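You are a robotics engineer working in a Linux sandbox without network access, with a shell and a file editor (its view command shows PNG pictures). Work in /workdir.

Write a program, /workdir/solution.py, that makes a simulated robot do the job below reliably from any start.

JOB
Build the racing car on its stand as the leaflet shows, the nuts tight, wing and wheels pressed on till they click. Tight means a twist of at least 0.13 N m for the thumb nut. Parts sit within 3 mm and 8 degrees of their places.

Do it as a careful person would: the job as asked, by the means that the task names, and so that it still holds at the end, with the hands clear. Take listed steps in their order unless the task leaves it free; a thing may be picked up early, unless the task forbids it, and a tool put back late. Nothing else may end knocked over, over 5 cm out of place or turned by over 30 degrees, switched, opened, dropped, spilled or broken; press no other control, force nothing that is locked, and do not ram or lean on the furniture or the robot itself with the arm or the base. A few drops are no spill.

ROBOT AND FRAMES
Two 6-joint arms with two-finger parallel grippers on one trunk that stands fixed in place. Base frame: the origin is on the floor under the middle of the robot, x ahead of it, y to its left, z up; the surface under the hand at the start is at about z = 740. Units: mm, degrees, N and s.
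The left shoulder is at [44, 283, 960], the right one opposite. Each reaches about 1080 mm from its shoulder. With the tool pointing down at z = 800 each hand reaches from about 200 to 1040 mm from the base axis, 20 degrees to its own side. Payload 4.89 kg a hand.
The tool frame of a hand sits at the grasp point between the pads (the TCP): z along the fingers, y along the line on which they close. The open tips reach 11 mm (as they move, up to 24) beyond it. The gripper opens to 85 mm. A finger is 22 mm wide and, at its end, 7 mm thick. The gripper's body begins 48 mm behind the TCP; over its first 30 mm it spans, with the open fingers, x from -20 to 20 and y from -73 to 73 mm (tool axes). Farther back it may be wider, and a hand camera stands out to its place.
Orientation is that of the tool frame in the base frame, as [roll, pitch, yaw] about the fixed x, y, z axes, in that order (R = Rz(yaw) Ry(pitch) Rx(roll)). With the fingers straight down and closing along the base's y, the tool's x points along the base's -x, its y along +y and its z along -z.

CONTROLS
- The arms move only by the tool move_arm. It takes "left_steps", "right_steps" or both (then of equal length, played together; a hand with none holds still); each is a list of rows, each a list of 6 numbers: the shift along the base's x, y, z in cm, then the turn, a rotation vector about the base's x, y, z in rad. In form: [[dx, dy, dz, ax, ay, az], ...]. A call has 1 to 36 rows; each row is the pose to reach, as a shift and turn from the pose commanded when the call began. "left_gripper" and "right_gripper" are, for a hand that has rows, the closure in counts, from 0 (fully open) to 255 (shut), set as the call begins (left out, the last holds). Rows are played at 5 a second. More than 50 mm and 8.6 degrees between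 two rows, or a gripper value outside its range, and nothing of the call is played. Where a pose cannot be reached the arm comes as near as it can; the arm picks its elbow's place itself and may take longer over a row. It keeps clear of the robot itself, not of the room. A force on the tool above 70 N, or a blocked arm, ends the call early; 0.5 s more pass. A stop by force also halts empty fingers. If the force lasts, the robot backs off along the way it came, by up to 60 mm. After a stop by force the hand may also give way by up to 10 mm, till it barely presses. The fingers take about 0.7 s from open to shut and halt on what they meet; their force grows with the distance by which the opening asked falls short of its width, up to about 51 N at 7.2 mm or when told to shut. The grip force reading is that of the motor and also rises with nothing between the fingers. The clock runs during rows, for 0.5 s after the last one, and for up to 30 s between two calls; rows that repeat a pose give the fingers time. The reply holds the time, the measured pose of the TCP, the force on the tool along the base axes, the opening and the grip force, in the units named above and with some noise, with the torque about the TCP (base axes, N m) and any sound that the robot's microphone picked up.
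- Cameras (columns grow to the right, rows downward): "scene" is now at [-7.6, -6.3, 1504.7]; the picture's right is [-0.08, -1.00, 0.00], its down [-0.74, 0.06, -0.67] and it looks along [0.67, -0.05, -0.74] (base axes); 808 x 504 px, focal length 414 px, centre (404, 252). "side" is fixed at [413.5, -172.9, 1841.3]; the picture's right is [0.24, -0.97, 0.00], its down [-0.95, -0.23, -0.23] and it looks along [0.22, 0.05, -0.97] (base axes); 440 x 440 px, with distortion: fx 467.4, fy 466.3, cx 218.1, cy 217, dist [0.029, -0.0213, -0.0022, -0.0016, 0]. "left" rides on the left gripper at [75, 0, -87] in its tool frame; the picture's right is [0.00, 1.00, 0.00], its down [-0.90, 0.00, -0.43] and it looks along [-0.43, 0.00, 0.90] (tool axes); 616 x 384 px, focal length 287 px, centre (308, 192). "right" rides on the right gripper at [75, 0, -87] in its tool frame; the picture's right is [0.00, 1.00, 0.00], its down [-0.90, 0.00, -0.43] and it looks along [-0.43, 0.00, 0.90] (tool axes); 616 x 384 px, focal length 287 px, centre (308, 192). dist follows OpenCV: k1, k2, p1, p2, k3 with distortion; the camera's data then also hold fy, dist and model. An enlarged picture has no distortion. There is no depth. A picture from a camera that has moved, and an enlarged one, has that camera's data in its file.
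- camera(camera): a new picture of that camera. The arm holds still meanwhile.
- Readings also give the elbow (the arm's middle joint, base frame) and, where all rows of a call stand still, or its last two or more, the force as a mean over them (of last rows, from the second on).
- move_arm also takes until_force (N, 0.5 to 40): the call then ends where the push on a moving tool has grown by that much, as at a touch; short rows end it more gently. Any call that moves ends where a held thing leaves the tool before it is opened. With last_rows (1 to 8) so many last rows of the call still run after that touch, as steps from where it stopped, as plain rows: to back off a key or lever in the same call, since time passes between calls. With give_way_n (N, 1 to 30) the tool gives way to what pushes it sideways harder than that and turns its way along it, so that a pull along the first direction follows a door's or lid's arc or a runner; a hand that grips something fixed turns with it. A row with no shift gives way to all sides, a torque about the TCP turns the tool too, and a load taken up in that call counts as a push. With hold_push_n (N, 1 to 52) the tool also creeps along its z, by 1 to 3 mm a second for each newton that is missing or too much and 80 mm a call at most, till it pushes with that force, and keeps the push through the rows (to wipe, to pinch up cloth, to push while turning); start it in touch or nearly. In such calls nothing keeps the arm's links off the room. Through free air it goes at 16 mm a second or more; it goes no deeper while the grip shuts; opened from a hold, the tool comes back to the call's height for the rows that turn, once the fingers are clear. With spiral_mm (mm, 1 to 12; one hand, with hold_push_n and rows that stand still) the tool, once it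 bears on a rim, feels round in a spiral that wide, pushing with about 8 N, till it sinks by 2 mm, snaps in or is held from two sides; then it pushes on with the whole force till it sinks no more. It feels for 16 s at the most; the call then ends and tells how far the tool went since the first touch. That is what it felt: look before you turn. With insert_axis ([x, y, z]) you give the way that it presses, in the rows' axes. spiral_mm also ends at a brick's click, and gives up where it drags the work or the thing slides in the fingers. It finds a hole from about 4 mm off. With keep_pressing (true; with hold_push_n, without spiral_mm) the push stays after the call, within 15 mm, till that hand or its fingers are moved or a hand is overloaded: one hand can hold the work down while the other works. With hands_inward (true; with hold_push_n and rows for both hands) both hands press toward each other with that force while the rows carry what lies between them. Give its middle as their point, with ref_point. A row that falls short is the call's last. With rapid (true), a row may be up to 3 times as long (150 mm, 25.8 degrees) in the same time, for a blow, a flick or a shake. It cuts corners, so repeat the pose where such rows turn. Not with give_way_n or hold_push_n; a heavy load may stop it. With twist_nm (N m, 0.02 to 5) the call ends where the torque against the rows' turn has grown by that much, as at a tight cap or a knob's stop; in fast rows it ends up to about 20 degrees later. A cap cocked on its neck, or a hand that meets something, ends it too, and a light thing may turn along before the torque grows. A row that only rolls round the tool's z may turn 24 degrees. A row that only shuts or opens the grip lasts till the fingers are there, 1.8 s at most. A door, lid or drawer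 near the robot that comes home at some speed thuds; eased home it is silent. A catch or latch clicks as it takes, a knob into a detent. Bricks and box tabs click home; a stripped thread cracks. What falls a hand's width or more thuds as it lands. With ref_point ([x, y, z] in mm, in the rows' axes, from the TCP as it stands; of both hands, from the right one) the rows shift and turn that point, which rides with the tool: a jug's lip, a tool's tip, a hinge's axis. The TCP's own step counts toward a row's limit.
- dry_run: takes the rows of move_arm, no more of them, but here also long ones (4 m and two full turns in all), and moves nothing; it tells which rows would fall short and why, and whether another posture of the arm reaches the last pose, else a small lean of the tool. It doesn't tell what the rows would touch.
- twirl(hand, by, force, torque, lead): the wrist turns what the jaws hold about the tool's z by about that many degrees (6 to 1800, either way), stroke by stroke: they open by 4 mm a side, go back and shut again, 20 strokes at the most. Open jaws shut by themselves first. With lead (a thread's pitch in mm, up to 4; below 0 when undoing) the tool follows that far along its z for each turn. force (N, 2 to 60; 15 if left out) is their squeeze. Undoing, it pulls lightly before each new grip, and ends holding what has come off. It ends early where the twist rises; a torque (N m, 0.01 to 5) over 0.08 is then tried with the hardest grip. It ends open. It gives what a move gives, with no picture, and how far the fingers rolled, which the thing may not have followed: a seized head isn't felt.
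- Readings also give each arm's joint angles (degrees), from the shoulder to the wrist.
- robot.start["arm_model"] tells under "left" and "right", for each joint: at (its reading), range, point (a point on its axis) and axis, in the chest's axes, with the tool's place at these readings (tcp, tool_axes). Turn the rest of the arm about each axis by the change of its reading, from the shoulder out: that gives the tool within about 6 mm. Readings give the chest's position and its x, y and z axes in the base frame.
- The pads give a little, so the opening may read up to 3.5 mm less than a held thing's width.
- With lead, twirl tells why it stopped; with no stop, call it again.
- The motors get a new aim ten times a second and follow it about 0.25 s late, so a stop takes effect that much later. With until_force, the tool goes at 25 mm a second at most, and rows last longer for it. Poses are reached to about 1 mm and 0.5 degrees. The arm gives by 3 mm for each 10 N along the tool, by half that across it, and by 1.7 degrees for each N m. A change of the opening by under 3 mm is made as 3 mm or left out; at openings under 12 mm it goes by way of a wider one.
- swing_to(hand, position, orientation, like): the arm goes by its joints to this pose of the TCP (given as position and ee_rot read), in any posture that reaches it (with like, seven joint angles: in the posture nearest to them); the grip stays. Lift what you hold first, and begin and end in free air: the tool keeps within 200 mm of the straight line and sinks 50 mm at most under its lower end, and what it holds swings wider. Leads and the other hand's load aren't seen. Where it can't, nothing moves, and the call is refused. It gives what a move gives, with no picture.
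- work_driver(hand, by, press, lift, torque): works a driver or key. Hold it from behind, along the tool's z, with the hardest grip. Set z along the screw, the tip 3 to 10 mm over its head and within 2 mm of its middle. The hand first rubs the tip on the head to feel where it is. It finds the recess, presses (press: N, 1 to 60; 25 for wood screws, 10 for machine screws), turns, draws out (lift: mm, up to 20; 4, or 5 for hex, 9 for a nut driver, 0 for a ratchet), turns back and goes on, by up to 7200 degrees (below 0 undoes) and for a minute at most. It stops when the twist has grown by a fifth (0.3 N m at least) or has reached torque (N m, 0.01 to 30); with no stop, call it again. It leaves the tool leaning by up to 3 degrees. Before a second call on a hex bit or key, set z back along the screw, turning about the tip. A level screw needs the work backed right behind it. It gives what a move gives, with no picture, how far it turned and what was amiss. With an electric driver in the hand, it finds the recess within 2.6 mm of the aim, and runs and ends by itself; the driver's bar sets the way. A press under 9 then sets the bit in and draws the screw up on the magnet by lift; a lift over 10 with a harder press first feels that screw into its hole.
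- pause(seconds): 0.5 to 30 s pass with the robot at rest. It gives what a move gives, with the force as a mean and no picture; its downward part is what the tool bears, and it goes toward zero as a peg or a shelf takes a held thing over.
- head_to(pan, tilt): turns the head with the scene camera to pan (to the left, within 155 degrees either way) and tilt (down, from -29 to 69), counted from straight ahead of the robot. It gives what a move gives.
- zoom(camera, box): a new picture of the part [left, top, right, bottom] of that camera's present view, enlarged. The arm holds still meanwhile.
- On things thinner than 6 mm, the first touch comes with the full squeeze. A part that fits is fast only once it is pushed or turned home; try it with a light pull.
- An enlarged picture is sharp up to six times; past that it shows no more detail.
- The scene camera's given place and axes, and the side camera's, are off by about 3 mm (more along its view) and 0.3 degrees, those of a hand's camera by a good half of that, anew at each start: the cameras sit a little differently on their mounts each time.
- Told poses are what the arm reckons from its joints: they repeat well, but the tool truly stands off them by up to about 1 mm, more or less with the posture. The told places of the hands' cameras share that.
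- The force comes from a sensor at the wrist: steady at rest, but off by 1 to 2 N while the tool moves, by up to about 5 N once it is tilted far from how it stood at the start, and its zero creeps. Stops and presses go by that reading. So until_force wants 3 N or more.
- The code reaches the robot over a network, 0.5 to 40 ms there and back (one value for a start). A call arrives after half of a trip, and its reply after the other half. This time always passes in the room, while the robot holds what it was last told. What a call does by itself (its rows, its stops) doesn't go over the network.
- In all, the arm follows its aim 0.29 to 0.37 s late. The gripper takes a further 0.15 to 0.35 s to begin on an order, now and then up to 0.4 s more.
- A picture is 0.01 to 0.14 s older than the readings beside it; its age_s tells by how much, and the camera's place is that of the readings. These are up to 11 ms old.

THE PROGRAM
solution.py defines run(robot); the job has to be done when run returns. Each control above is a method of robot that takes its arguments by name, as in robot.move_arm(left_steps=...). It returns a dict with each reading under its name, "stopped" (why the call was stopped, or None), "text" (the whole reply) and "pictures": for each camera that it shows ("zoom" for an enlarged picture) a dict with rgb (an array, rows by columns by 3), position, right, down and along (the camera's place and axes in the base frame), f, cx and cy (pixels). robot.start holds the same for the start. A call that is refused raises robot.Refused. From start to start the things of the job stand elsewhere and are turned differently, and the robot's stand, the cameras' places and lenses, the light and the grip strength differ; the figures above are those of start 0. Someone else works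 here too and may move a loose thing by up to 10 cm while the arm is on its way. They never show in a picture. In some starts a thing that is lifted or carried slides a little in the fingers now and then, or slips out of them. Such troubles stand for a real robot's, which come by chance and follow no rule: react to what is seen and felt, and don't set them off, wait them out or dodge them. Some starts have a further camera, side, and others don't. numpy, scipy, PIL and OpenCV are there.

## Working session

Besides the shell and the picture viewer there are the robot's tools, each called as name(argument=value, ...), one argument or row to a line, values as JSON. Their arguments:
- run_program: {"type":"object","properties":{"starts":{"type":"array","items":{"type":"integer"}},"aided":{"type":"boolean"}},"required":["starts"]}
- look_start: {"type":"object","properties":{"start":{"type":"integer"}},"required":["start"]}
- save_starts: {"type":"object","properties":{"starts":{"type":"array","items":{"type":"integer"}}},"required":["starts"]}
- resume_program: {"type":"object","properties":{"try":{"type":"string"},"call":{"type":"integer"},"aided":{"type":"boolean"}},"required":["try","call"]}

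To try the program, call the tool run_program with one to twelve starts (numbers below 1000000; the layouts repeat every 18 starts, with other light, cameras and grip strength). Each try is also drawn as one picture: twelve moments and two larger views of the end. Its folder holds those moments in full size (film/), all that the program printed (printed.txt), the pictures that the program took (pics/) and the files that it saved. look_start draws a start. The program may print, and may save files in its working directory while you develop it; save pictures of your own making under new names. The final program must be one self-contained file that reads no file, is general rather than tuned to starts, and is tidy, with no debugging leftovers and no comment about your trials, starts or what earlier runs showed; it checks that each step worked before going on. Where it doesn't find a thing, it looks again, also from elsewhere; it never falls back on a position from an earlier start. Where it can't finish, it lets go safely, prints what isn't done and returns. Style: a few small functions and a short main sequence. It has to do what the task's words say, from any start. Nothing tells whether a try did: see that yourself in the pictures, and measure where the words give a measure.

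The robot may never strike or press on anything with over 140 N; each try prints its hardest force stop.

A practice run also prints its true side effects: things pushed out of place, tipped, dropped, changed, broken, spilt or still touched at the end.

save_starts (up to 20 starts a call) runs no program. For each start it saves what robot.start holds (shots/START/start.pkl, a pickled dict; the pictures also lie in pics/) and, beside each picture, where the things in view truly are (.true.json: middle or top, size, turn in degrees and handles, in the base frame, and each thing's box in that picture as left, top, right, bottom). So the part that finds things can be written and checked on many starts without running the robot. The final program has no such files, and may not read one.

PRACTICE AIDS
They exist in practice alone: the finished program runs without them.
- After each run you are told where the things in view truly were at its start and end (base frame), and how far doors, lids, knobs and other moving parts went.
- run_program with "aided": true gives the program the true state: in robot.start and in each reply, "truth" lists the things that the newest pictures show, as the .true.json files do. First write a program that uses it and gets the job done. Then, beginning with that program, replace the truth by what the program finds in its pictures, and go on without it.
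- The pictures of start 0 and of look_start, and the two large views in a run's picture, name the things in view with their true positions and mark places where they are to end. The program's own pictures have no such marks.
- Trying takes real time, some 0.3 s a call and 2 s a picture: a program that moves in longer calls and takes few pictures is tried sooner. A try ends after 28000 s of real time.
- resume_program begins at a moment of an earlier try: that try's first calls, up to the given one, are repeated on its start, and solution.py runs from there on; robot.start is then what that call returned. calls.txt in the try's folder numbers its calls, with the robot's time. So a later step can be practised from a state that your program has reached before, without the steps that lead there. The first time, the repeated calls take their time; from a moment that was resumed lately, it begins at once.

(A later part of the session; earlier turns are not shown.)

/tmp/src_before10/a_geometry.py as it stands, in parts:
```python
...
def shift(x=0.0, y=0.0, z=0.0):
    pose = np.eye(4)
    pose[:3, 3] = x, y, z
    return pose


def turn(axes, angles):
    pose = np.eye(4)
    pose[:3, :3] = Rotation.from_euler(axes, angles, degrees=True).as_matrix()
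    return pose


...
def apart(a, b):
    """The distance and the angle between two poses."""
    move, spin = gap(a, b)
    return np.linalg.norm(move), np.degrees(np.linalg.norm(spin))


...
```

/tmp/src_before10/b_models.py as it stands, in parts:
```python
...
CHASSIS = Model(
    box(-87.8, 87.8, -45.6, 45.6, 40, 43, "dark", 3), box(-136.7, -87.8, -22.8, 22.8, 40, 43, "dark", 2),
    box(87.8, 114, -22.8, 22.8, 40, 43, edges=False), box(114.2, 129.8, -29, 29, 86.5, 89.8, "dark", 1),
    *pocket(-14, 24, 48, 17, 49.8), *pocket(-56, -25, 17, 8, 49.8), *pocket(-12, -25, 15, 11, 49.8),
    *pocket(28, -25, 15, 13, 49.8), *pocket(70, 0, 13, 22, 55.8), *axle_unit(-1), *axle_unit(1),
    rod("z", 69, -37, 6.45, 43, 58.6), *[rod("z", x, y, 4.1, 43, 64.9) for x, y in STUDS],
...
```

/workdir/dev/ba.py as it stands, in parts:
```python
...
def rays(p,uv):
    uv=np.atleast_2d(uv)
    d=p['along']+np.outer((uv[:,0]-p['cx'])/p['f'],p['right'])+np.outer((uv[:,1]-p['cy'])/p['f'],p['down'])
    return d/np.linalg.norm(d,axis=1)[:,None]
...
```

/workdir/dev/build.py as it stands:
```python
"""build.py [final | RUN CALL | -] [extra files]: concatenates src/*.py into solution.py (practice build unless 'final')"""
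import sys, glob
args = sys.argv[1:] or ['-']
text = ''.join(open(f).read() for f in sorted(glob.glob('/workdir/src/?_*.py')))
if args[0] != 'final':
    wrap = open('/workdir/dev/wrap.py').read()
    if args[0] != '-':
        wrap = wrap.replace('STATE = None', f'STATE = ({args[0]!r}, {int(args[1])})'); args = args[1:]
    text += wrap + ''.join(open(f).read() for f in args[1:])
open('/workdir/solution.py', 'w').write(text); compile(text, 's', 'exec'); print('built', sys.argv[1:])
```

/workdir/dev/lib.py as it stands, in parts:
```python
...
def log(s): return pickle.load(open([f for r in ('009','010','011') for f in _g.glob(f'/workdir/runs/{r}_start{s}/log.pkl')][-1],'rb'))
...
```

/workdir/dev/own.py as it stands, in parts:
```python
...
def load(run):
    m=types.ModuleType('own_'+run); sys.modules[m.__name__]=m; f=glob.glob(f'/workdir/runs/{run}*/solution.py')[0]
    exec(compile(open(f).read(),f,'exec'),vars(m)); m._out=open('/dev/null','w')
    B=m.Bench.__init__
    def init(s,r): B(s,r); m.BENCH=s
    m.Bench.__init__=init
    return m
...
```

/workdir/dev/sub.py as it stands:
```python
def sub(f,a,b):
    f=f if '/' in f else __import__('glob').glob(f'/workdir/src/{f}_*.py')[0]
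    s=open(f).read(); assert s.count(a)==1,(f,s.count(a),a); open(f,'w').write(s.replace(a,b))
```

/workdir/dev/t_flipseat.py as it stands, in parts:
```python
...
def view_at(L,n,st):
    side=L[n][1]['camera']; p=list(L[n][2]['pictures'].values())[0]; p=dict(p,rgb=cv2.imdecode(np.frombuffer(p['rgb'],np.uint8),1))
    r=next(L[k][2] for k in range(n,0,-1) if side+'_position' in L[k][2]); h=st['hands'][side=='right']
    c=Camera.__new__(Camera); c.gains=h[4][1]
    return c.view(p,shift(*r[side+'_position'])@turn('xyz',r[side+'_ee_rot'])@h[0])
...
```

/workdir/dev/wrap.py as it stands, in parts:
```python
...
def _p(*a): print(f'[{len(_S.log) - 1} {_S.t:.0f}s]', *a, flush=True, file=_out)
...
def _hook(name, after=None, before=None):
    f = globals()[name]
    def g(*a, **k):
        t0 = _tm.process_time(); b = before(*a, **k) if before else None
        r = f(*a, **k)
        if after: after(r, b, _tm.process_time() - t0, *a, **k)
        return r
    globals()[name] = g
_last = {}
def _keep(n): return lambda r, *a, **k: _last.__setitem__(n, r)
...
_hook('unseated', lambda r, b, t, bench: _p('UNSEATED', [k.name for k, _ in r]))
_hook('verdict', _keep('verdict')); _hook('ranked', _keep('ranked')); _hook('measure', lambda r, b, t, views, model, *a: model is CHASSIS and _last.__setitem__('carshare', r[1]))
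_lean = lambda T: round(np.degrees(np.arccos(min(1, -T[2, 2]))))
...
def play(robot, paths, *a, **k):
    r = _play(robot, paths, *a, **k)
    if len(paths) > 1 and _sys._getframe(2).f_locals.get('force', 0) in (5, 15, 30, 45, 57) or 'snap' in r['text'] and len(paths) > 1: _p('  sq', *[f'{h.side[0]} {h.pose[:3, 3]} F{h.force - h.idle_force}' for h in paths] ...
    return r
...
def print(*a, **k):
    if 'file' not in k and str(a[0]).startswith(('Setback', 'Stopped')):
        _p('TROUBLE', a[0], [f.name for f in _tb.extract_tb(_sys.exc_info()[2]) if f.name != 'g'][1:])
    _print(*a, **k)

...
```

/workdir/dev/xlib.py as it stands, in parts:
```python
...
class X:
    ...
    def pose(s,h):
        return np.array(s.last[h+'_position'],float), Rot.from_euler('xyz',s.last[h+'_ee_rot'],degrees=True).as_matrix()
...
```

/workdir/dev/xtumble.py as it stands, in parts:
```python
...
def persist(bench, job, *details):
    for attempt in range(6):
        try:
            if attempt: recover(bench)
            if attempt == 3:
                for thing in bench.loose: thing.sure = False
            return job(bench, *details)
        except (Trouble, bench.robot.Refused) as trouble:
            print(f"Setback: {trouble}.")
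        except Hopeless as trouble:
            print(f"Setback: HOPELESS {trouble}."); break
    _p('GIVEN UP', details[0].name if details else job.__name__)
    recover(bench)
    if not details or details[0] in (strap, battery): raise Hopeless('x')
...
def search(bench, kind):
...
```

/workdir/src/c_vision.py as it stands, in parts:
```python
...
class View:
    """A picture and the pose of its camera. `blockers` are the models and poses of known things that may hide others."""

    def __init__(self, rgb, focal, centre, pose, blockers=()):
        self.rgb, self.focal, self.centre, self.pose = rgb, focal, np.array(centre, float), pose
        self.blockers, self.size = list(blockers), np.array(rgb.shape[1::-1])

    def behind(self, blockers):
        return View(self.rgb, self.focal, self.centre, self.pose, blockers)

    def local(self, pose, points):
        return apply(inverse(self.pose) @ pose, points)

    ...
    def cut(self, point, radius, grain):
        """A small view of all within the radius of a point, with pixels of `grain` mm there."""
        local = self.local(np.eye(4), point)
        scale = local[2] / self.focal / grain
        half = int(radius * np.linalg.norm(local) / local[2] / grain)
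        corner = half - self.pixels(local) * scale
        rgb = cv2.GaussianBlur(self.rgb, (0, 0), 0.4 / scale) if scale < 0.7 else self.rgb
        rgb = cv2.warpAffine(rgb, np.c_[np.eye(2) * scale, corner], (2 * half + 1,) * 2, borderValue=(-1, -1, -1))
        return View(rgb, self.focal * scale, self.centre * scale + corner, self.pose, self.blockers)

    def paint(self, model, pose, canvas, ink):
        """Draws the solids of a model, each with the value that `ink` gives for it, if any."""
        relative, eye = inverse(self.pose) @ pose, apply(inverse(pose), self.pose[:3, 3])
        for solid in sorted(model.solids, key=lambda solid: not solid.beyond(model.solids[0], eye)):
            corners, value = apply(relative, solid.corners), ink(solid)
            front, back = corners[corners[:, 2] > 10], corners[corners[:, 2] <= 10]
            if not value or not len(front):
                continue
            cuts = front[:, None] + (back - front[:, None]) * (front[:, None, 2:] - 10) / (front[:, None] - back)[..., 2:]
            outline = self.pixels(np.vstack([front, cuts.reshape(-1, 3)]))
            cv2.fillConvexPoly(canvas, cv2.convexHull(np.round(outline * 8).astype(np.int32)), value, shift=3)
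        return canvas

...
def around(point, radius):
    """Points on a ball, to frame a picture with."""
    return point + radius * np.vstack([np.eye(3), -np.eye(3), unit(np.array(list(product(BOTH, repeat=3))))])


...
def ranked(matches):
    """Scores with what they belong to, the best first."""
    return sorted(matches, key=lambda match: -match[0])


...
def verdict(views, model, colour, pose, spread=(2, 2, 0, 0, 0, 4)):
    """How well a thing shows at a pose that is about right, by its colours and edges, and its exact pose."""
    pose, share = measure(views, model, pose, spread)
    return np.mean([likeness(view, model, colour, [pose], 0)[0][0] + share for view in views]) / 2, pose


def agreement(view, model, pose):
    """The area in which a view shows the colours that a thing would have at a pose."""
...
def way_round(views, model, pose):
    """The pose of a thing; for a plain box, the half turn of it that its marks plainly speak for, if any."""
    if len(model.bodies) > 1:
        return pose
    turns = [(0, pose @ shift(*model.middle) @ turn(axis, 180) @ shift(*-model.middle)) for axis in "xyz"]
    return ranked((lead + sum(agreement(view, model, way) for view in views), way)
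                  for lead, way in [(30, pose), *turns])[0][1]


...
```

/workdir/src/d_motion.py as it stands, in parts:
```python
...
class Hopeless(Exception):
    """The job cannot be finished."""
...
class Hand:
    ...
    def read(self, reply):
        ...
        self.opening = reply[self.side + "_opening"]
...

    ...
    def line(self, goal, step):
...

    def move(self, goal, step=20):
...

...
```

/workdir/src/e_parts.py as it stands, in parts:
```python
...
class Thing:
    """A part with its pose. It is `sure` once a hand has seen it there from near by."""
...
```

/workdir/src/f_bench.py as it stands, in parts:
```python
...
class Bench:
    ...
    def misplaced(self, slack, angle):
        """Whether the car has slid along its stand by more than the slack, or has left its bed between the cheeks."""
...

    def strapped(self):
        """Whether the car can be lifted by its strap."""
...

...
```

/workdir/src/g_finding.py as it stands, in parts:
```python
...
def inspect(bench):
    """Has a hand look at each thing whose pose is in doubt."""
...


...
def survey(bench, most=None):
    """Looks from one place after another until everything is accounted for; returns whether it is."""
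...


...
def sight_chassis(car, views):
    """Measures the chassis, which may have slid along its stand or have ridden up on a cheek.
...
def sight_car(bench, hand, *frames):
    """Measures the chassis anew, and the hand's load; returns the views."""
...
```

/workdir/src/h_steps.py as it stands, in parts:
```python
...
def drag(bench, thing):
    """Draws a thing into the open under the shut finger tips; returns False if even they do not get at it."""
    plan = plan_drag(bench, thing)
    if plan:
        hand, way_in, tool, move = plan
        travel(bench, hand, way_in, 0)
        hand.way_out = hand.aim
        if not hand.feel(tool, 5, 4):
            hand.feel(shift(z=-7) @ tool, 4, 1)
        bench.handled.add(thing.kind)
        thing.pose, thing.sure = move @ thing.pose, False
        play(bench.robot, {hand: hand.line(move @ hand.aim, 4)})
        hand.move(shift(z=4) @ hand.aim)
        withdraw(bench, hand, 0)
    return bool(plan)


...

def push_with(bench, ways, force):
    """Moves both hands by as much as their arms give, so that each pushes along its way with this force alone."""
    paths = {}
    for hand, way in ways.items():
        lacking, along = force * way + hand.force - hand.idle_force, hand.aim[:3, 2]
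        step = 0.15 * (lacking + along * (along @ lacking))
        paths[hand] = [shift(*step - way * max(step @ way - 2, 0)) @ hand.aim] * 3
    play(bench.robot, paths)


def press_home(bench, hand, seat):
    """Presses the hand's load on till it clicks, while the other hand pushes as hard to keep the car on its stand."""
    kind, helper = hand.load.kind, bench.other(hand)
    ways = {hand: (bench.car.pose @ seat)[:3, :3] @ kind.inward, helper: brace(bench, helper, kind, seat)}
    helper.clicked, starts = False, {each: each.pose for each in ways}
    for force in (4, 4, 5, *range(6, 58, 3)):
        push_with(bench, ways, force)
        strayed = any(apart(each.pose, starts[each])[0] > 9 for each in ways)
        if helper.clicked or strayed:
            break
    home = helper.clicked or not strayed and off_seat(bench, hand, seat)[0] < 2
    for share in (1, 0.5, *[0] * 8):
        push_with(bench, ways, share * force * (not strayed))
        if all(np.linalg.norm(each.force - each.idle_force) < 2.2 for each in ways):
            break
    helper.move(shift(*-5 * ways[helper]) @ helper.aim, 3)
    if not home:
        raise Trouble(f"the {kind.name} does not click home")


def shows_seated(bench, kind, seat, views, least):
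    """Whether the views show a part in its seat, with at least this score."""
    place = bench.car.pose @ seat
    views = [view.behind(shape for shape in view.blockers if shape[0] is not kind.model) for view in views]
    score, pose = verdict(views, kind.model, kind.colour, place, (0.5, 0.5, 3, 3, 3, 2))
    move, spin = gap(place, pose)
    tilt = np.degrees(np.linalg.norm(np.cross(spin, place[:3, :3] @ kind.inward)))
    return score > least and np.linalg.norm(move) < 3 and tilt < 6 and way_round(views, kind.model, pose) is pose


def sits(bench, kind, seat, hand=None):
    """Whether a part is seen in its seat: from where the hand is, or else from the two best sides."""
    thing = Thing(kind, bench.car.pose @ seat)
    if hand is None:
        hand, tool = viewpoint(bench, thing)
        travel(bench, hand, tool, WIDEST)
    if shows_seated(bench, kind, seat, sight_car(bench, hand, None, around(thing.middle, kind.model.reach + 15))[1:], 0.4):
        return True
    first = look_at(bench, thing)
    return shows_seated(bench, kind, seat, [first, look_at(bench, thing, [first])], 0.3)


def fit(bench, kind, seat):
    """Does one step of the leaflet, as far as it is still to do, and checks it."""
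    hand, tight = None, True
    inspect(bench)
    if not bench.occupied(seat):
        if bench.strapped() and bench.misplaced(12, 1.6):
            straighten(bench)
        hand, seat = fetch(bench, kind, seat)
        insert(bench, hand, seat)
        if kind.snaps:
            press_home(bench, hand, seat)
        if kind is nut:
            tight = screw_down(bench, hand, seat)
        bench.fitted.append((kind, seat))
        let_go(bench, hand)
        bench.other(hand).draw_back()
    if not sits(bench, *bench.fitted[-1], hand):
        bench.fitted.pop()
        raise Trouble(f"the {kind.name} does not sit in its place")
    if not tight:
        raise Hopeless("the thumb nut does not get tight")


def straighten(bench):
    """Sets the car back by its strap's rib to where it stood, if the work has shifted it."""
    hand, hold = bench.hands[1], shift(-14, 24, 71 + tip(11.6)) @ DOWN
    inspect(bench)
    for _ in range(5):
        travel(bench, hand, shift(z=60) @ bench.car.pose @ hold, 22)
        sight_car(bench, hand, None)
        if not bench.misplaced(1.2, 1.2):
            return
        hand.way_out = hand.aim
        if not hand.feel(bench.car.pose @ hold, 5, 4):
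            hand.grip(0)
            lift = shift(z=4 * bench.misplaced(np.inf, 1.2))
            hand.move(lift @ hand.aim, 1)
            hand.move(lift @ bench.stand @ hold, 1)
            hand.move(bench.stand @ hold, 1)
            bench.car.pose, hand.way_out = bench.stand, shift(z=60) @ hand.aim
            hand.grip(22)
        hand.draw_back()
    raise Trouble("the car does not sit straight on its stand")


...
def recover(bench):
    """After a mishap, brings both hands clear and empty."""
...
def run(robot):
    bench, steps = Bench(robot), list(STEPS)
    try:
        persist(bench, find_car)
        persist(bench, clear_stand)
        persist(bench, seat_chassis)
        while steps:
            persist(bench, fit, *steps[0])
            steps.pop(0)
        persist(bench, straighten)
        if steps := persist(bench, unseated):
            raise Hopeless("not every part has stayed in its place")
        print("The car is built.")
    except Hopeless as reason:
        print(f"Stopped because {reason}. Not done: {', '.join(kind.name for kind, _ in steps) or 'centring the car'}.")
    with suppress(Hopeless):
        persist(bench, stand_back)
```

```bash
cd /workdir/dev && cp -r ../src /tmp/src_before_fast && cat > /tmp/e1.py <<'EOF'
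from sub import sub
sub('h','''def push_with(bench, ways, force):
    """Moves both hands by as much as their arms give, so that each pushes along its way with this force alone."""''',
'''def push_with(bench, ways, force, stride=2):
    """Moves both hands by as much as their arms give, so that each pushes along its way with this force alone."""''')
sub('h','max(step @ way - 2, 0)','max(step @ way - stride, 0)')
sub('h','''    """Presses the hand's load on till it clicks, while the other hand pushes as hard to keep the car on its stand."""
''','''    """Presses the hand's load on till it clicks, while the other hand pushes as hard to keep the car on its stand.

    The two pushes on either end of the car for the wing have to rise and fall in step, or it tips.
    """
''')
sub('h','''    for force in (4, 4, 5, *range(6, 58, 3)):
        push_with(bench, ways, force)
''','''    for force in (4, 4, 5, *range(6, 58, 3)) if kind is wing else (10, 19, 28, 37, 46, 54, 54):
        push_with(bench, ways, force, 2 if kind is wing else 4)
''')
sub('h','''    for share in (1, 0.5, *[0] * 8):
        push_with(bench, ways, share * force * (not strayed))
        if all(np.linalg.norm(each.force - each.idle_force) < 2.2 for each in ways):
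            break
    helper.move(shift(*-5 * ways[helper]) @ helper.aim, 3)
    if not home:
''','''    if home and kind is wheel:
        play(bench.robot, {hand: [hand.pose] * 5}, hand.width + 4)
    else:
        for share in (1, 0.5, *[0] * 8):
            push_with(bench, ways, share * force * (not strayed))
            if all(np.linalg.norm(each.force - each.idle_force) < 2.2 for each in ways):
                break
    play(bench.robot, {helper: [helper.pose, *[shift(*-5 * ways[helper]) @ helper.pose] * 2]})
    if not home:
''')
sub('h','''        if bench.strapped() and bench.misplaced(12, 1.6):
            straighten(bench)
''','''        if bench.strapped() and bench.misplaced(1.2 if kind is bumper else 12, 1.6):
            straighten(bench, 1.2)
''')
sub('h','''def straighten(bench):
    """Sets the car back by its strap's rib to where it stood, if the work has shifted it."""''','''def straighten(bench, slack):
    """Sets the car back by its strap's rib to where it stood, if the work has shifted it by more than the slack."""''')
sub('h','if not bench.misplaced(1.2, 1.2):','if not bench.misplaced(slack, 1.4):')
sub('h','persist(bench, straighten)','persist(bench, straighten, 2.2)')
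sub('h','''    if shows_seated(bench, kind, seat, sight_car(bench, hand, None, around(thing.middle, kind.model.reach + 15))[1:], 0.4):
''','''    _, close = sight_car(bench, hand, None, around(thing.middle, kind.model.reach + 15))
    if shows_seated(bench, kind, seat, [close], 0.4):
''')
sub('h','except (Trouble, bench.robot.Refused) as trouble:','except (Trouble, bench.robot.Refused, ValueError, IndexError, cv2.error) as trouble:')
sub('c','''        scale = local[2] / self.focal / grain
        half = int(radius * np.linalg.norm(local) / local[2] / grain)
''','''        local[2] = max(local[2], 30)
        scale = local[2] / self.focal / grain
        half = int(radius * min(np.linalg.norm(local) / local[2], 3) / grain)
''')
sub('c','''    """A picture and the pose of its camera. `blockers` are the models and poses of known things that may hide others."""''','''    """A picture and the pose of its camera. `blockers` are the models and poses of things that may hide others."""''')
sub('c','''            cuts = front[:, None] + (back - front[:, None]) * (front[:, None, 2:] - 10) / (front[:, None] - back)[..., 2:]
''','''            rays = back - front[:, None]
            cuts = front[:, None] + rays * (10 - front[:, None, 2:]) / rays[..., 2:]
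''')
sub('c','''    turns = [(0, pose @ shift(*model.middle) @ turn(axis, 180) @ shift(*-model.middle)) for axis in "xyz"]
    return ranked((lead + sum(agreement(view, model, way) for view in views), way)
                  for lead, way in [(30, pose), *turns])[0][1]
''','''    turns = [pose @ shift(*model.middle) @ turn(axis, 180) @ shift(*-model.middle) for axis in "xyz"]
    return max([pose, *turns], key=lambda way: 30 * (way is pose) + sum(agreement(view, model, way) for view in views))
''')
sub('/workdir/dev/wrap.py',"in (5, 15, 30, 45, 57) or","in (5, 10, 15, 19, 28, 30, 37, 45, 46, 54, 57) or")
EOF
PYTHONPATH=.:$PYTHONPATH python3 /tmp/e1.py && python3 build.py - && grep -n 'SEAT\|JUMP\|STATE\|UNSEAT' ../runs/054_start102/log.txt | tail -24 | cut -c1-170; cat replay.py | head -30
```

```text
built ['-']
140:[423 786s] SEAT battery True 3 0.90 [-0.2  0.4 -0.1  0.1 -0.2 -0. ] true-est [-0.6 -0.5 -0.6] yaw 90.0 tilt 0
141:[423 786s] STATE 5
162:[489 923s] SEAT strap True 3 0.78 [-0.7  0.3 -0.   0.5 -0.2 -0.3] true-est [-0.9 -0.2 -1.3] yaw -90.0 tilt 0
163:[489 923s] STATE 6
188:[558 1222s] SEAT thumb nut True 3 0.61 [-0.1  0.5  2.   0.7 -2.4 -0.5] true-est [-0.7 -0.2 -0.3] yaw -112.0 tilt 0
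189:[558 1222s] STATE 7
201:[584 1427s] SEAT thumb nut True 3 0.55 [-0.7  0.5  2.8  0.9 -1.8  0.2] true-est [-0.7  0.4 -0. ] yaw 107.0 tilt 0
202:[584 1427s] STATE 8
236:[682 1620s] SEAT aerial True 3 0.70 [-2.8  0.1  0.8  0.   2.9  0. ] true-est [ 0.5 -0.5 -0.9] yaw -134.0 tilt 0
237:[682 1620s] STATE 9
267:[763 1794s] SEAT wing True 3 0.53 [ 0.3  0.  -0.7 -0.2 -0.1  0. ] true-est [ 0.1  0.5 -0.6] yaw -89.0 tilt 0
268:[763 1794s] STATE 10
299:[848 1944s] SEAT bumper True 3 0.80 [-0.  -0.  -0.2  0.  -0.   0.6] true-est [ 1.1 -0.1 -1.1] yaw -89.0 tilt 0
300:[848 1944s] STATE 11
326:[932 2098s] SEAT wheel True 3 0.66 [ 0.  -1.5 -0.5 -0.6 -0.6 -0. ] true-est [-0.3 -2.3 -0.9] yaw 0.0 tilt 90
327:[932 2098s] STATE 12
355:[1017 2220s] JUMP [638.0, 56.0, 795.0] [762.0, 60.0, 811.0]
357:[1026 2230s] SEAT wheel True 3 0.52 [ 0.2 -0.3 -2.   0.   3.3  0.4] true-est [-0.   1.8 -0.6] yaw 179.0 tilt 90
358:[1026 2230s] STATE 13
393:[1135 2455s] SEAT wheel True 3 0.60 [-0.  -1.6 -0.6 -0.7 -0.4 -0.1] true-est [ 0.3 -1.4 -1.2] yaw -1.0 tilt 90
394:[1135 2455s] STATE 14
417:[1183 2532s] SEAT wheel True 3 0.47 [ 0.1 -0.3 -1.8 -0.1  0.8  0.2] true-est [-0.4  1.3 -0.6] yaw -180.0 tilt 90
418:[1183 2532s] STATE 15
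420:[1194 2553s] UNSEATED []
"""replay.py RUN [NCALLS]: runs the present sources on the recorded replies; import and use go(run, n) for the state"""
from lib import *
import lib, glob
exec(compile(open('/workdir/dev/wrap.py').read(),'wrap.py','exec'),vars(lib))
class Off:
    offline=True; Refused=KeyError
    def __getattr__(s,n): raise SystemExit('end of the record')
_B=lib.Bench.__init__
def _init(s,r): _B(s,r); lib.BENCH=s
lib.Bench.__init__=_init
def go(run,n=10**6,state=None):
    lib.STATE=state and (run,state); lib.REPLAY=(glob.glob(f'/workdir/runs/{run}*/log.pkl')[0],n); lib.run(Off()); return lib.BENCH
if __name__=='__main__': go(sys.argv[1],int(sys.argv[2]) if sys.argv[2:] else 10**6)
VERD=[]
_v=lib.verdict
def _vv(view,model,colour,pose,*a):
    r=_v(view,model,colour,pose,*a); VERD.append((len(lib._S.log)-1,view,model,colour,r[1],r[0])); return r
lib.verdict=_vv
def tile(v,model,pose,text='',size=300,cl=True):
    p=v.cut(apply(pose,model.middle),model.reach+12,(model.reach+12)*2/size); p.blockers=v.blockers
    a=overlay(p,[(model,pose)]); cv2.putText(a,text,(2,12),0,.45,(0,255,255),1); c=classes(p); hd=p.hidden(apply(pose,model.middle)[2]-2); c[hd]=c[hd]//2+60
    a=cv2.resize(a,(size,size)); c=cv2.resize(c,(size,size))
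    return np.hstack([a,c]) if cl else a
def best_at(n): return max((x for x in VERD if x[0]==n),key=lambda x:x[-1])
def quiet(): lib._out=open('/dev/null','w')
```

```bash
cd /workdir/dev && cat > t_wide.py <<'EOF'
from lib import *
import lib,glob,re
from t_flipseat import view_at
for d in sorted(glob.glob('../runs/0[345]*')):
    try: txt=open(d+'/log.txt').read()
    except Exception: continue
    m=re.search(r'\[(\d+) \d+s\] UNSEATED',txt)
    if not m: continue
    L=pickle.load(open(d+'/log.pkl','rb')); S=pickle.load(open(d+'/states.pkl','rb')); st=S[max(S)]
    if len(st['fitted'])<15: continue
    zs=[n for n in range(max(S),int(m[1])+1) if L[n][0]=='zoom'][-2:]
    try: vs=[view_at(L,n,st) for n in zs]
    except Exception as e: print(d,e); continue
    car=Thing(chassis,st['stand']); 
    shapes=lambda: [(CHASSIS,car.pose)]+[(getattr(lib,k).model,car.pose@s) for k,s in st['fitted']]
    sight_chassis(car,[v.behind(shapes()) for v in vs])
    out=[]
    for k,s in st['fitted']:
        k=getattr(lib,k); place=car.pose@s; o=''
        for v in vs:
            w=[v.behind(x for x in shapes() if x[0] is not k.model)]
            a=verdict(w,k.model,k.colour,place,(.5,.5,3,3,3,2)); b=verdict(w,k.model,k.colour,place,(3,5,3,3,3,6))
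            if k is bumper or b[0]>a[0]+.04 and b[0]>.4: o+=f' [{a[0]:.2f} {apart(a[1],place)[0]:.1f}/{apart(a[1],place)[1]:.0f} > {b[0]:.2f} {apart(b[1],place)[0]:.1f}/{apart(b[1],place)[1]:.0f}]'
        if o: out.append(k.name[:5]+o)
    print(d[8:],'JUMP' in txt,' | '.join(out),flush=True)
EOF
OMP_NUM_THREADS=1 timeout 550 python3 t_wide.py
```

```text
047_start54 False contr [0.72 1.6/5 > 0.77 3.7/4] | thumb [0.61 0.3/1 > 0.65 2.1/1] | bumpe [0.85 0.5/1 > 0.85 0.8/1] [0.64 0.3/1 > 0.66 1.6/1] | wheel [0.61 1.7/2 > 0.65 3.0/2] | wheel [0.66 0.8/3 > 0.70 1.3/2]
047_start55 False servo [0.66 0.4/1 > 0.74 4.6/8] | thumb [0.64 1.1/1 > 0.70 1.8/1] | bumpe [0.79 1.0/2 > 0.80 0.6/2] [0.58 0.5/0 > 0.59 2.3/0] | wheel [0.62 1.0/2 > 0.69 2.1/2] | wheel [0.56 0.9/3 > 0.64 7.5/2] [0.54 0.4/3 > 0.58 4.8/2] | wheel [0.62 1.9/3 > 0.70 7.1/3] [0.58 0.4/2 > 0.63 6.6/1]
047_start59 False motor [0.63 0.9/2 > 0.69 2.7/3] | thumb [0.68 0.9/1 > 0.74 1.6/0] | bumpe [0.85 0.7/1 > 0.86 1.3/1] [0.64 1.1/2 > 0.68 2.6/2] | wheel [0.60 1.1/1 > 0.65 3.8/2] [0.63 2.6/3 > 0.69 5.8/2] | wheel [0.62 0.9/1 > 0.66 4.1/1]
047_start60 False thumb [0.67 0.8/1 > 0.74 1.9/1] | bumpe [0.88 0.5/1 > 0.88 0.7/1] [0.67 0.3/0 > 0.68 1.9/0] | wheel [0.63 0.8/2 > 0.68 2.3/2] | wheel [0.61 2.1/2 > 0.65 3.1/2] [0.67 1.4/3 > 0.71 4.9/2] | wheel [0.66 1.0/3 > 0.70 2.2/2]
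051_start75 False bumpe [0.84 0.4/1 > 0.84 0.8/1] [0.64 1.6/1 > 0.67 2.2/1] | wheel [0.53 0.3/3 > 0.59 5.0/1] | wheel [0.60 1.3/2 > 0.65 1.0/3] | wheel [0.55 1.3/2 > 0.59 4.7/2] [0.59 2.0/4 > 0.65 6.8/3] | wheel [0.58 0.9/3 > 0.64 3.6/3]
051_start76 False bumpe [0.62 1.1/1 > 0.65 2.4/0] [0.04 0.0/0 > 0.04 0.0/0] | wheel [0.59 0.5/3 > 0.67 6.6/3]
051_start82 False contr [0.60 0.6/3 > 0.65 1.9/1] | bumpe [0.86 0.5/1 > 0.86 0.9/1] [0.69 0.4/1 > 0.70 1.1/1] | wheel [0.66 1.5/3 > 0.71 1.0/2] | wheel [0.67 0.8/3 > 0.71 1.3/2]
054_start102 True thumb [0.60 0.4/0 > 0.65 2.2/1] | bumpe [0.68 2.1/6 > 0.82 9.1/1] [0.47 10.0/3 > 0.71 10.2/0] | wheel [0.62 0.9/2 > 0.68 5.3/3]
```

```bash
cd /workdir/dev && cat > /tmp/e2.py <<'EOF'
from sub import sub
sub('h','''    score, pose = verdict(views, kind.model, kind.colour, place, (0.5, 0.5, 3, 3, 3, 2))
''','''    near, far = (verdict(views, kind.model, kind.colour, place, spread)
                 for spread in ((0.5, 0.5, 3, 3, 3, 2), (3, 5, 3, 3, 3, 6)))
    score, pose = far if far[0] > near[0] + 0.12 else near
''')
sub('h','''        play(bench.robot, {hand: hand.line(move @ hand.aim, 4)})
        hand.move(shift(z=4) @ hand.aim)
''','''        play(bench.robot, {hand: hand.line(move @ hand.aim, 4)}, hold_push_n=6)
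        hand.aim = hand.pose
        hand.move(shift(z=4) @ hand.aim)
''')
sub('/workdir/dev/wrap.py',"""_hook('verdict', _keep('verdict'));""","""_hook('verdict', lambda r, b, t, *a: (len(a) < 5 or a[4] != (3, 5, 3, 3, 3, 6)) and _last.__setitem__('verdict', r));""")
EOF
PYTHONPATH=.:$PYTHONPATH python3 /tmp/e2.py && python3 build.py -
```

```text
built ['-']
```

run_program(
  starts=[110,111],
)

```text
start 110: the program ran to its end; ended at 1416 s after 670 calls; force stops 0; side effects: none; picture: runs/055_start110/film.png
truly, at the start (base frame, mm): car battery middle [630.0, 264.0, 751.0], turned 63.0 degrees; finned controller middle [706.0, -68.0, 751.0], turned -73.0 degrees; small receiver middle [511.0, -54.0, 749.0], turned -6.0 degrees; steering servo middle [874.0, -300.0, 757.0], turned 51.0 degrees; car motor middle [697.0, 33.0, 753.0], turned 97.0 degrees; battery strap middle [641.0, 157.0, 747.0], turned -135.0 degrees; front bumper middle [565.0, 39.0, 748.0], turned -170.0 degrees; aerial tube middle [604.0, -258.0, 808.0], turned -117.0 degrees; racing wheel middle [416.0, 203.0, 776.0], turned -6.0 degrees; racing wheel middle [409.0, 135.0, 776.0], turned 174.0 degrees; racing wheel middle [500.0, 194.0, 776.0], turned -6.0 degrees; racing wheel middle [492.0, 126.0, 776.0], turned 174.0 degrees; thumb nut middle [662.0, -125.0, 746.0], turned -63.0 degrees; thumb nut middle [698.0, -168.0, 746.0], turned -131.0 degrees; rear wing middle [610.0, -182.0, 750.0], turned 0.0 degrees; car chassis middle [614.0, -40.0, 811.0], turned -90.0 degrees
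truly, at the end (base frame, mm): car battery middle [604.0, -16.0, 794.0], turned 91.0 degrees; finned controller middle [646.0, -65.0, 794.0], turned -89.0 degrees; small receiver middle [606.0, -65.0, 792.0], turned -89.0 degrees; steering servo middle [560.0, -66.0, 800.0], turned -89.0 degrees; car motor middle [688.0, -39.0, 798.0], turned 90.0 degrees; battery strap middle [604.0, -16.0, 812.0], turned -89.0 degrees; front bumper middle [490.0, -41.0, 791.0], turned -89.0 degrees; aerial tube middle [687.0, -76.0, 843.0], turned -105.0 degrees; racing wheel middle [717.0, 30.0, 796.0], turned 1.0 degrees; racing wheel middle [519.0, -110.0, 796.0], turned -179.0 degrees; racing wheel middle [517.0, 28.0, 796.0], turned 1.0 degrees; racing wheel middle [719.0, -107.0, 796.0], turned -179.0 degrees; thumb nut middle [545.0, -17.0, 815.0], turned 89.0 degrees; thumb nut middle [663.0, -15.0, 815.0], turned -126.0 degrees; rear wing middle [748.0, -38.0, 840.0], turned -90.0 degrees; brown mailer right front ear middle [448.0, 599.0, 741.0], turned to -0.0 degrees (shut 90.0, open 0.0)
truly, parts that move: brown mailer right front ear turns from 90 (shut) to 0 (open) degrees: -0 at the start, -0 to -0 on the way, -0 at the end; brown mailer right inner wall turns from 90 (shut) to 0 (open) degrees: -0 at the start, -0 to -0 on the way, -0 at the end
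The car is built.

start 111: the program ran to its end; ended at 1322 s after 690 calls; force stops 0; side effects: none; picture: runs/055_start111/film.png
truly, at the start (base frame, mm): car battery middle [406.0, 239.0, 751.0], turned -55.0 degrees; finned controller middle [432.0, -115.0, 751.0], turned 6.0 degrees; small receiver middle [406.0, -175.0, 749.0], turned -49.0 degrees; steering servo middle [513.0, -191.0, 757.0], turned 45.0 degrees; car motor middle [835.0, -271.0, 753.0], turned 161.0 degrees; battery strap middle [570.0, 78.0, 747.0], turned 80.0 degrees; front bumper middle [676.0, -146.0, 748.0], turned -119.0 degrees; aerial tube middle [563.0, -297.0, 808.0], turned -114.0 degrees; racing wheel middle [518.0, 214.0, 776.0], turned 2.0 degrees; racing wheel middle [521.0, 146.0, 776.0], turned -178.0 degrees; racing wheel middle [602.0, 217.0, 776.0], turned 2.0 degrees; racing wheel middle [605.0, 149.0, 776.0], turned -178.0 degrees; thumb nut middle [462.0, 60.0, 746.0], turned 9.0 degrees; thumb nut middle [585.0, -196.0, 746.0], turned 23.0 degrees; rear wing middle [715.0, -273.0, 750.0], turned -61.0 degrees; aerial block middle [563.0, -297.0, 751.0], turned -114.0 degrees
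truly, at the end (base frame, mm): car battery middle [603.0, -16.0, 794.0], turned -89.0 degrees; finned controller middle [646.0, -65.0, 794.0], turned -89.0 degrees; small receiver middle [606.0, -65.0, 792.0], turned -89.0 degrees; steering servo middle [559.0, -65.0, 800.0], turned -89.0 degrees; car motor middle [688.0, -39.0, 797.0], turned 91.0 degrees; battery strap middle [603.0, -17.0, 812.0], turned 91.0 degrees; front bumper middle [489.0, -42.0, 791.0], turned 91.0 degrees; aerial tube middle [687.0, -76.0, 843.0], turned -93.0 degrees; racing wheel middle [517.0, 28.0, 796.0], turned 1.0 degrees; racing wheel middle [718.0, -107.0, 796.0], turned -179.0 degrees; racing wheel middle [717.0, 30.0, 796.0], turned 1.0 degrees; racing wheel middle [518.0, -110.0, 796.0], turned -179.0 degrees; thumb nut middle [544.0, -17.0, 815.0], turned -4.0 degrees; thumb nut middle [662.0, -15.0, 815.0], turned 27.0 degrees; rear wing middle [748.0, -38.0, 840.0], turned -89.0 degrees; brown mailer right front ear middle [448.0, 599.0, 741.0], turned to -0.0 degrees (shut 90.0, open 0.0)
truly, parts that move: brown mailer right front ear turns from 90 (shut) to 0 (open) degrees: -0 at the start, -0 to -0 on the way, -0 at the end
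Setback: the controller is no longer where it was.
The car is built.
```

```bash
cd /workdir/dev && grep -h -B1 -A3 '  sq' ../runs/055_start110/log.txt | tail -62 | cut -c1-175 | sed 's/  */ /g'; grep -h 'TROUBLE\|END\|UNSEA' ../runs/055*/log.txt
```

```text
[479 1114s] feel False goal-pose [ 0.44 0.27 -0.29] F [-1. -1.6 1.5]
[482 1118s] sq r [739. -38.6 863.2] F[0.27 0.05 4.64] l [517. -39. 831.6] F[ 0.01 -0.11 4.88]
[486 1122s] sq r [738.9 -38.4 862.4] F[-1.02 -0.69 12.15] l [517. -39. 831.4] F[-1.3 1.12 13.22]
[490 1127s] ! move_arm ['heard: snap']
[490 1127s] sq r [738.6 -38.6 861.2] F[-4. -0.78 23.67] l [516.9 -38.5 831.4] F[ 0.08 1.11 23.62]
[502 1140s] car right [-2.68 0.04 0.01 -0.02 -0.01 0.2 ] 0.52
[502 1140s] SEAT wing True 3 0.54 [ 0.1 -0.1 -0.5 -0.1 -0.3 -0.4] 
[502 1140s] STATE 10
--
[552 1223s] feel True goal-pose [ 0.64 -0.37 -0.71] F [-0.5 -1.3 1.9]
[553 1224s] sq r [ 717.3 -118.3 807.5] F[-0.37 -0.73 0.72] l [586.1 -16.9 846.2] F[-1.7 2.36 6.6 ]
[554 1226s] sq r [ 717.4 -116.4 807.6] F[ 0.48 -3.67 -0.18] l [586.2 -17.3 846.2] F[-3.97 6.7 13.65]
[555 1227s] sq r [ 717.5 -115.5 807.6] F[ -0.25 -10.41 0.08] l [586.4 -17.8 846.1] F[-2.59 9.19 19.86]
[556 1228s] ! move_arm ['heard: snap']
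[556 1228s] sq r [ 717.6 -114. 807.9] F[ -0.13 -17.96 1.05] l [586.5 -18. 846.2] F[-5.16 13.57 28.75]
[564 1236s] car right [ 0.62 -0.42 0.31 -0. -0.02 0.74] 0.58
[564 1236s] SEAT wheel True 3 0.58 [-0.2 -0.1 -1.8 0.1 -1.5 -0.3] 
[564 1236s] STATE 12
--
[584 1276s] feel True goal-pose [-0.45 0.55 -0.58] F [1.1 1.4 0.8]
[585 1277s] sq l [716.2 38.3 807.9] F[ 0.14 0.04 -0.25] r [587.7 -16.4 846.1] F[-0.96 -1.69 6.58]
[586 1278s] sq l [716.8 36. 807.7] F[ 1.64 3.93 -0.7 ] r [588.1 -15.9 846. ] F[-1.23 -5.23 13.77]
[587 1280s] sq l [717.6 34.7 807.9] F[ 2.25 7.61 -1.3 ] r [588.2 -15.6 846. ] F[-2.47 -9.41 22.31]
[588 1281s] ! move_arm ['heard: snap']
[588 1281s] sq l [718. 33. 807.6] F[-0.41 14.84 1.37] r [588.2 -15.6 845.9] F[ -4.25 -13.43 29.36]
[596 1289s] car left [ 0.34 -0.8 0.29 -0. -0.01 -0.72] 0.64
[596 1289s] SEAT wheel True 3 0.54 [ 0.1 -0.5 -1.4 0.2 1.7 0.3] 
[596 1289s] STATE 13
--
[615 1328s] feel True goal-pose [ 0.93 -0.18 -0.55] F [-0.9 -1.7 1.8]
[616 1329s] sq r [ 515.4 -108.8 807.9] F[ 0.46 0.48 -1.08] l [618.1 -16.6 846.2] F[-1.82 2.8 6.24]
[617 1330s] sq r [ 515.5 -108. 807.9] F[ 0.22 -6.61 -1.12] l [618.2 -16.7 846.2] F[-3.6 6.56 12.71]
[618 1332s] sq r [ 515.6 -107.3 807.4] F[ -0.12 -14.88 0.29] l [618.1 -16.8 846.1] F[-3.3 10.17 20.86]
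[619 1333s] ! move_arm ['heard: snap']
[619 1333s] sq r [ 515.7 -106.4 808. ] F[ -0.55 -23.62 1.5 ] l [618.2 -16.9 846. ] F[-4.88 13.94 27.22]
[627 1341s] car right [-0.11 -0.42 0.31 0.01 0.01 -0.76] 0.53
[627 1341s] bump 297 0.69 [-0.26 0.69 0.68]
[627 1341s] SEAT wheel True 3 0.54 [-0.2 -0.3 -1.6 0.2 -1.1 -0.4] 
--
[646 1379s] feel True goal-pose [ 0.22 0.1 -0.71] F [0.7 0.1 1.6]
[647 1380s] sq l [517.7 30.6 807.3] F[-0.03 2.25 -0.32] r [619.5 -16. 846. ] F[-1.79 -3.17 5.75]
[648 1381s] sq l [517.4 28.4 807.5] F[-0.32 4.6 -0.2 ] r [620. -15.6 846.1] F[-1.68 -5.98 11.96]
[649 1382s] sq l [517.4 28. 807.4] F[-0.23 13.14 0. ] r [620. -15.5 846.1] F[ -3.56 -10.32 20.45]
[650 1383s] sq l [517.5 26.8 807.2] F[-0.18 22.84 1.5 ] r [619.9 -15.4 846. ] F[ -3.22 -13.72 28.65]
[651 1385s] ! move_arm ['heard: snap']
[651 1385s] sq l [517.3 26.4 807.3] F[ 0.61 29.1 0.94] r [620. -15.2 845.9] F[ -5.54 -19.54 35.4 ]
[659 1394s] car left [ 1.39 -1.3 -0.04 0. 0.04 0.7 ] 0.58
[659 1394s] bump 247 0.81 [-0.36 -0.07 0.63]
[659 1394s] SEAT wheel True 3 0.48 [ 0.1 -0.6 -1.3 -0.1 1.3 -0.2] 
[669 1411s] UNSEATED []
[670 1416s] END real 1642 cpu 84
[89 135s] TROUBLE Setback: the controller is no longer where it was. ['fit', 'fetch', 'pick']
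[689 1317s] UNSEATED []
[690 1322s] END real 1722 cpu 97
```

View /workdir/runs/055_start110/film.png

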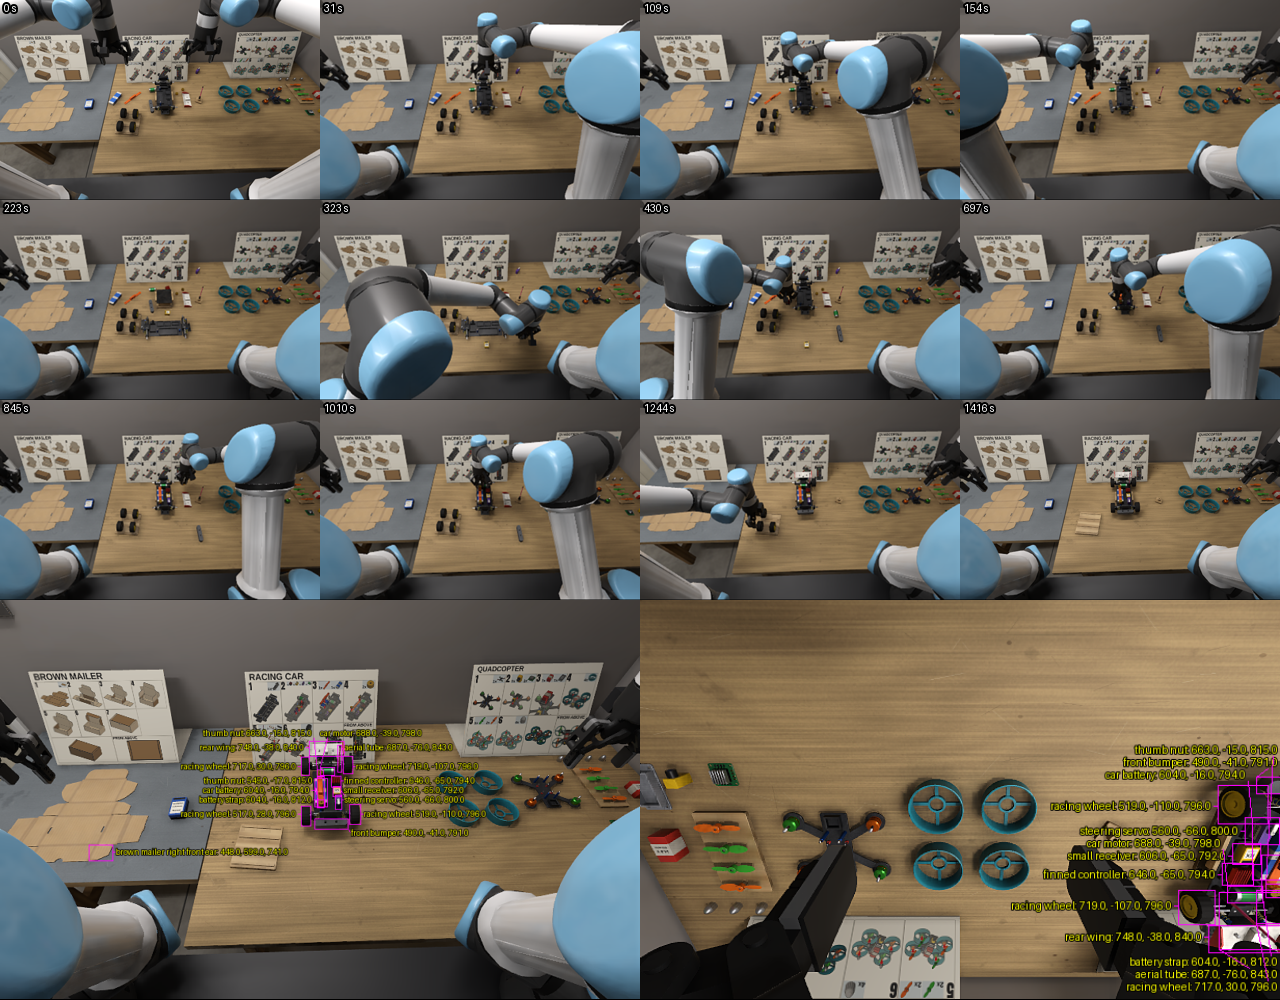

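```bash
cd /workdir/dev
cat > xdrag.py <<'EOF'

# ---- experiment: drags each of some parts once
def clear_stand(bench):
    survey(bench, 0)
    for kind in (nut, motor, receiver, bumper, strap, battery):
        for t in [t for t in bench.loose if t.kind is kind][:1]:
            before = t.middle
            try:
                if drag(bench, t):
                    want = t.middle; inspect(bench)
                    _p('DRAGGED', kind.name, 'wanted', want - before, 'got', t.middle - before, t.sure)
            except Trouble as e:
                _p('DRAG TROUBLE', kind.name, e); recover(bench)
    raise Hopeless('experiment over')
EOF
python3 build.py - xdrag.py
```

```text
built ['-', 'xdrag.py']
```

run_program(
  starts=[3,8],
  aided=true,
)

```text
start 3: the program ran to its end; ended at 312 s after 175 calls; force stops 0; side effects: none; picture: runs/056_start3/film.png
truly, at the start (base frame, mm): car battery middle [406.0, 239.0, 751.0], turned -55.0 degrees; finned controller middle [432.0, -115.0, 751.0], turned 6.0 degrees; small receiver middle [406.0, -175.0, 749.0], turned -49.0 degrees; steering servo middle [513.0, -191.0, 757.0], turned 45.0 degrees; car motor middle [835.0, -271.0, 753.0], turned 161.0 degrees; battery strap middle [570.0, 78.0, 747.0], turned 80.0 degrees; front bumper middle [676.0, -146.0, 748.0], turned -119.0 degrees; aerial tube middle [563.0, -297.0, 808.0], turned -114.0 degrees; racing wheel middle [518.0, 214.0, 776.0], turned 2.0 degrees; racing wheel middle [521.0, 146.0, 776.0], turned -178.0 degrees; racing wheel middle [602.0, 217.0, 776.0], turned 2.0 degrees; racing wheel middle [605.0, 149.0, 776.0], turned -178.0 degrees; thumb nut middle [462.0, 60.0, 746.0], turned 9.0 degrees; thumb nut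 middle [585.0, -196.0, 746.0], turned 23.0 degrees; rear wing middle [715.0, -273.0, 750.0], turned -61.0 degrees; wheel board middle [561.0, 181.0, 746.0], turned -88.0 degrees
truly, at the end (base frame, mm): car battery middle [372.0, 267.0, 751.0], turned -55.0 degrees; finned controller middle [432.0, -115.0, 751.0], turned 6.0 degrees; small receiver middle [365.0, -190.0, 749.0], turned -49.0 degrees; steering servo middle [513.0, -191.0, 757.0], turned 45.0 degrees; car motor middle [879.0, -272.0, 753.0], turned 161.0 degrees; battery strap middle [528.0, 62.0, 747.0], turned 80.0 degrees; front bumper middle [717.0, -131.0, 748.0], turned -119.0 degrees; aerial tube middle [563.0, -297.0, 808.0], turned -114.0 degrees; racing wheel middle [518.0, 214.0, 776.0], turned 2.0 degrees; racing wheel middle [521.0, 146.0, 776.0], turned -178.0 degrees; racing wheel middle [602.0, 217.0, 776.0], turned 2.0 degrees; racing wheel middle [605.0, 149.0, 776.0], turned -178.0 degrees; thumb nut middle [424.0, 73.0, 746.0], turned 8.0 degrees; thumb nut middle [585.0, -196.0, 746.0], turned 23.0 degrees; rear wing middle [715.0, -273.0, 750.0], turned -61.0 degrees; brown mailer right front ear middle [448.0, 599.0, 741.0], turned to -0.0 degrees (shut 90.0, open 0.0)
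truly, parts that move: brown mailer right front ear turns from 90 (shut) to 0 (open) degrees: -0 at the start, -0 to -0 on the way, -0 at the end
Stopped because experiment over. Not done: controller, receiver, servo, motor, battery, strap, thumb nut, thumb nut, aerial, wing, bumper, wheel, wheel, wheel, wheel.

start 8: the program ran to its end; ended at 315 s after 174 calls; force stops 0; side effects: none; picture: runs/056_start8/film.png
truly, at the start (base frame, mm): car battery middle [731.0, 342.0, 751.0], turned -8.0 degrees; finned controller middle [692.0, 237.0, 751.0], turned -126.0 degrees; small receiver middle [647.0, 32.0, 749.0], turned -89.0 degrees; steering servo middle [390.0, 123.0, 757.0], turned -82.0 degrees; car motor middle [564.0, -14.0, 753.0], turned -169.0 degrees; battery strap middle [823.0, 406.0, 747.0], turned 12.0 degrees; front bumper middle [480.0, 39.0, 748.0], turned -100.0 degrees; aerial tube middle [676.0, -78.0, 808.0], turned -125.0 degrees; racing wheel middle [474.0, 278.0, 776.0], turned 26.0 degrees; racing wheel middle [504.0, 217.0, 776.0], turned -154.0 degrees; racing wheel middle [550.0, 315.0, 776.0], turned 26.0 degrees; racing wheel middle [580.0, 253.0, 776.0], turned -154.0 degrees; thumb nut middle [526.0, 33.0, 746.0], turned 115.0 degrees; thumb nut middle [550.0, -99.0, 746.0], turned 109.0 degrees; rear wing middle [748.0, -172.0, 750.0], turned 87.0 degrees; aerial block middle [676.0, -78.0, 751.0], turned -125.0 degrees
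truly, at the end (base frame, mm): car battery middle [745.0, 335.0, 751.0], turned -8.0 degrees; finned controller middle [692.0, 237.0, 751.0], turned -126.0 degrees; small receiver middle [612.0, 3.0, 749.0], turned -89.0 degrees; steering servo middle [390.0, 123.0, 757.0], turned -82.0 degrees; car motor middle [530.0, -43.0, 753.0], turned -169.0 degrees; battery strap middle [845.0, 445.0, 747.0], turned 12.0 degrees; front bumper middle [445.0, 10.0, 748.0], turned -100.0 degrees; aerial tube middle [676.0, -78.0, 808.0], turned -125.0 degrees; racing wheel middle [474.0, 278.0, 776.0], turned 26.0 degrees; racing wheel middle [504.0, 217.0, 776.0], turned -154.0 degrees; racing wheel middle [550.0, 315.0, 776.0], turned 26.0 degrees; racing wheel middle [580.0, 253.0, 776.0], turned -154.0 degrees; thumb nut middle [526.0, 33.0, 746.0], turned 115.0 degrees; thumb nut middle [550.0, -99.0, 746.0], turned 109.0 degrees; rear wing middle [748.0, -172.0, 750.0], turned 87.0 degrees; propeller duct middle [545.0, -408.0, 754.0], turned -90.0 degrees
Stopped because experiment over. Not done: controller, receiver, servo, motor, battery, strap, thumb nut, thumb nut, aerial, wing, bumper, wheel, wheel, wheel, wheel.
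```

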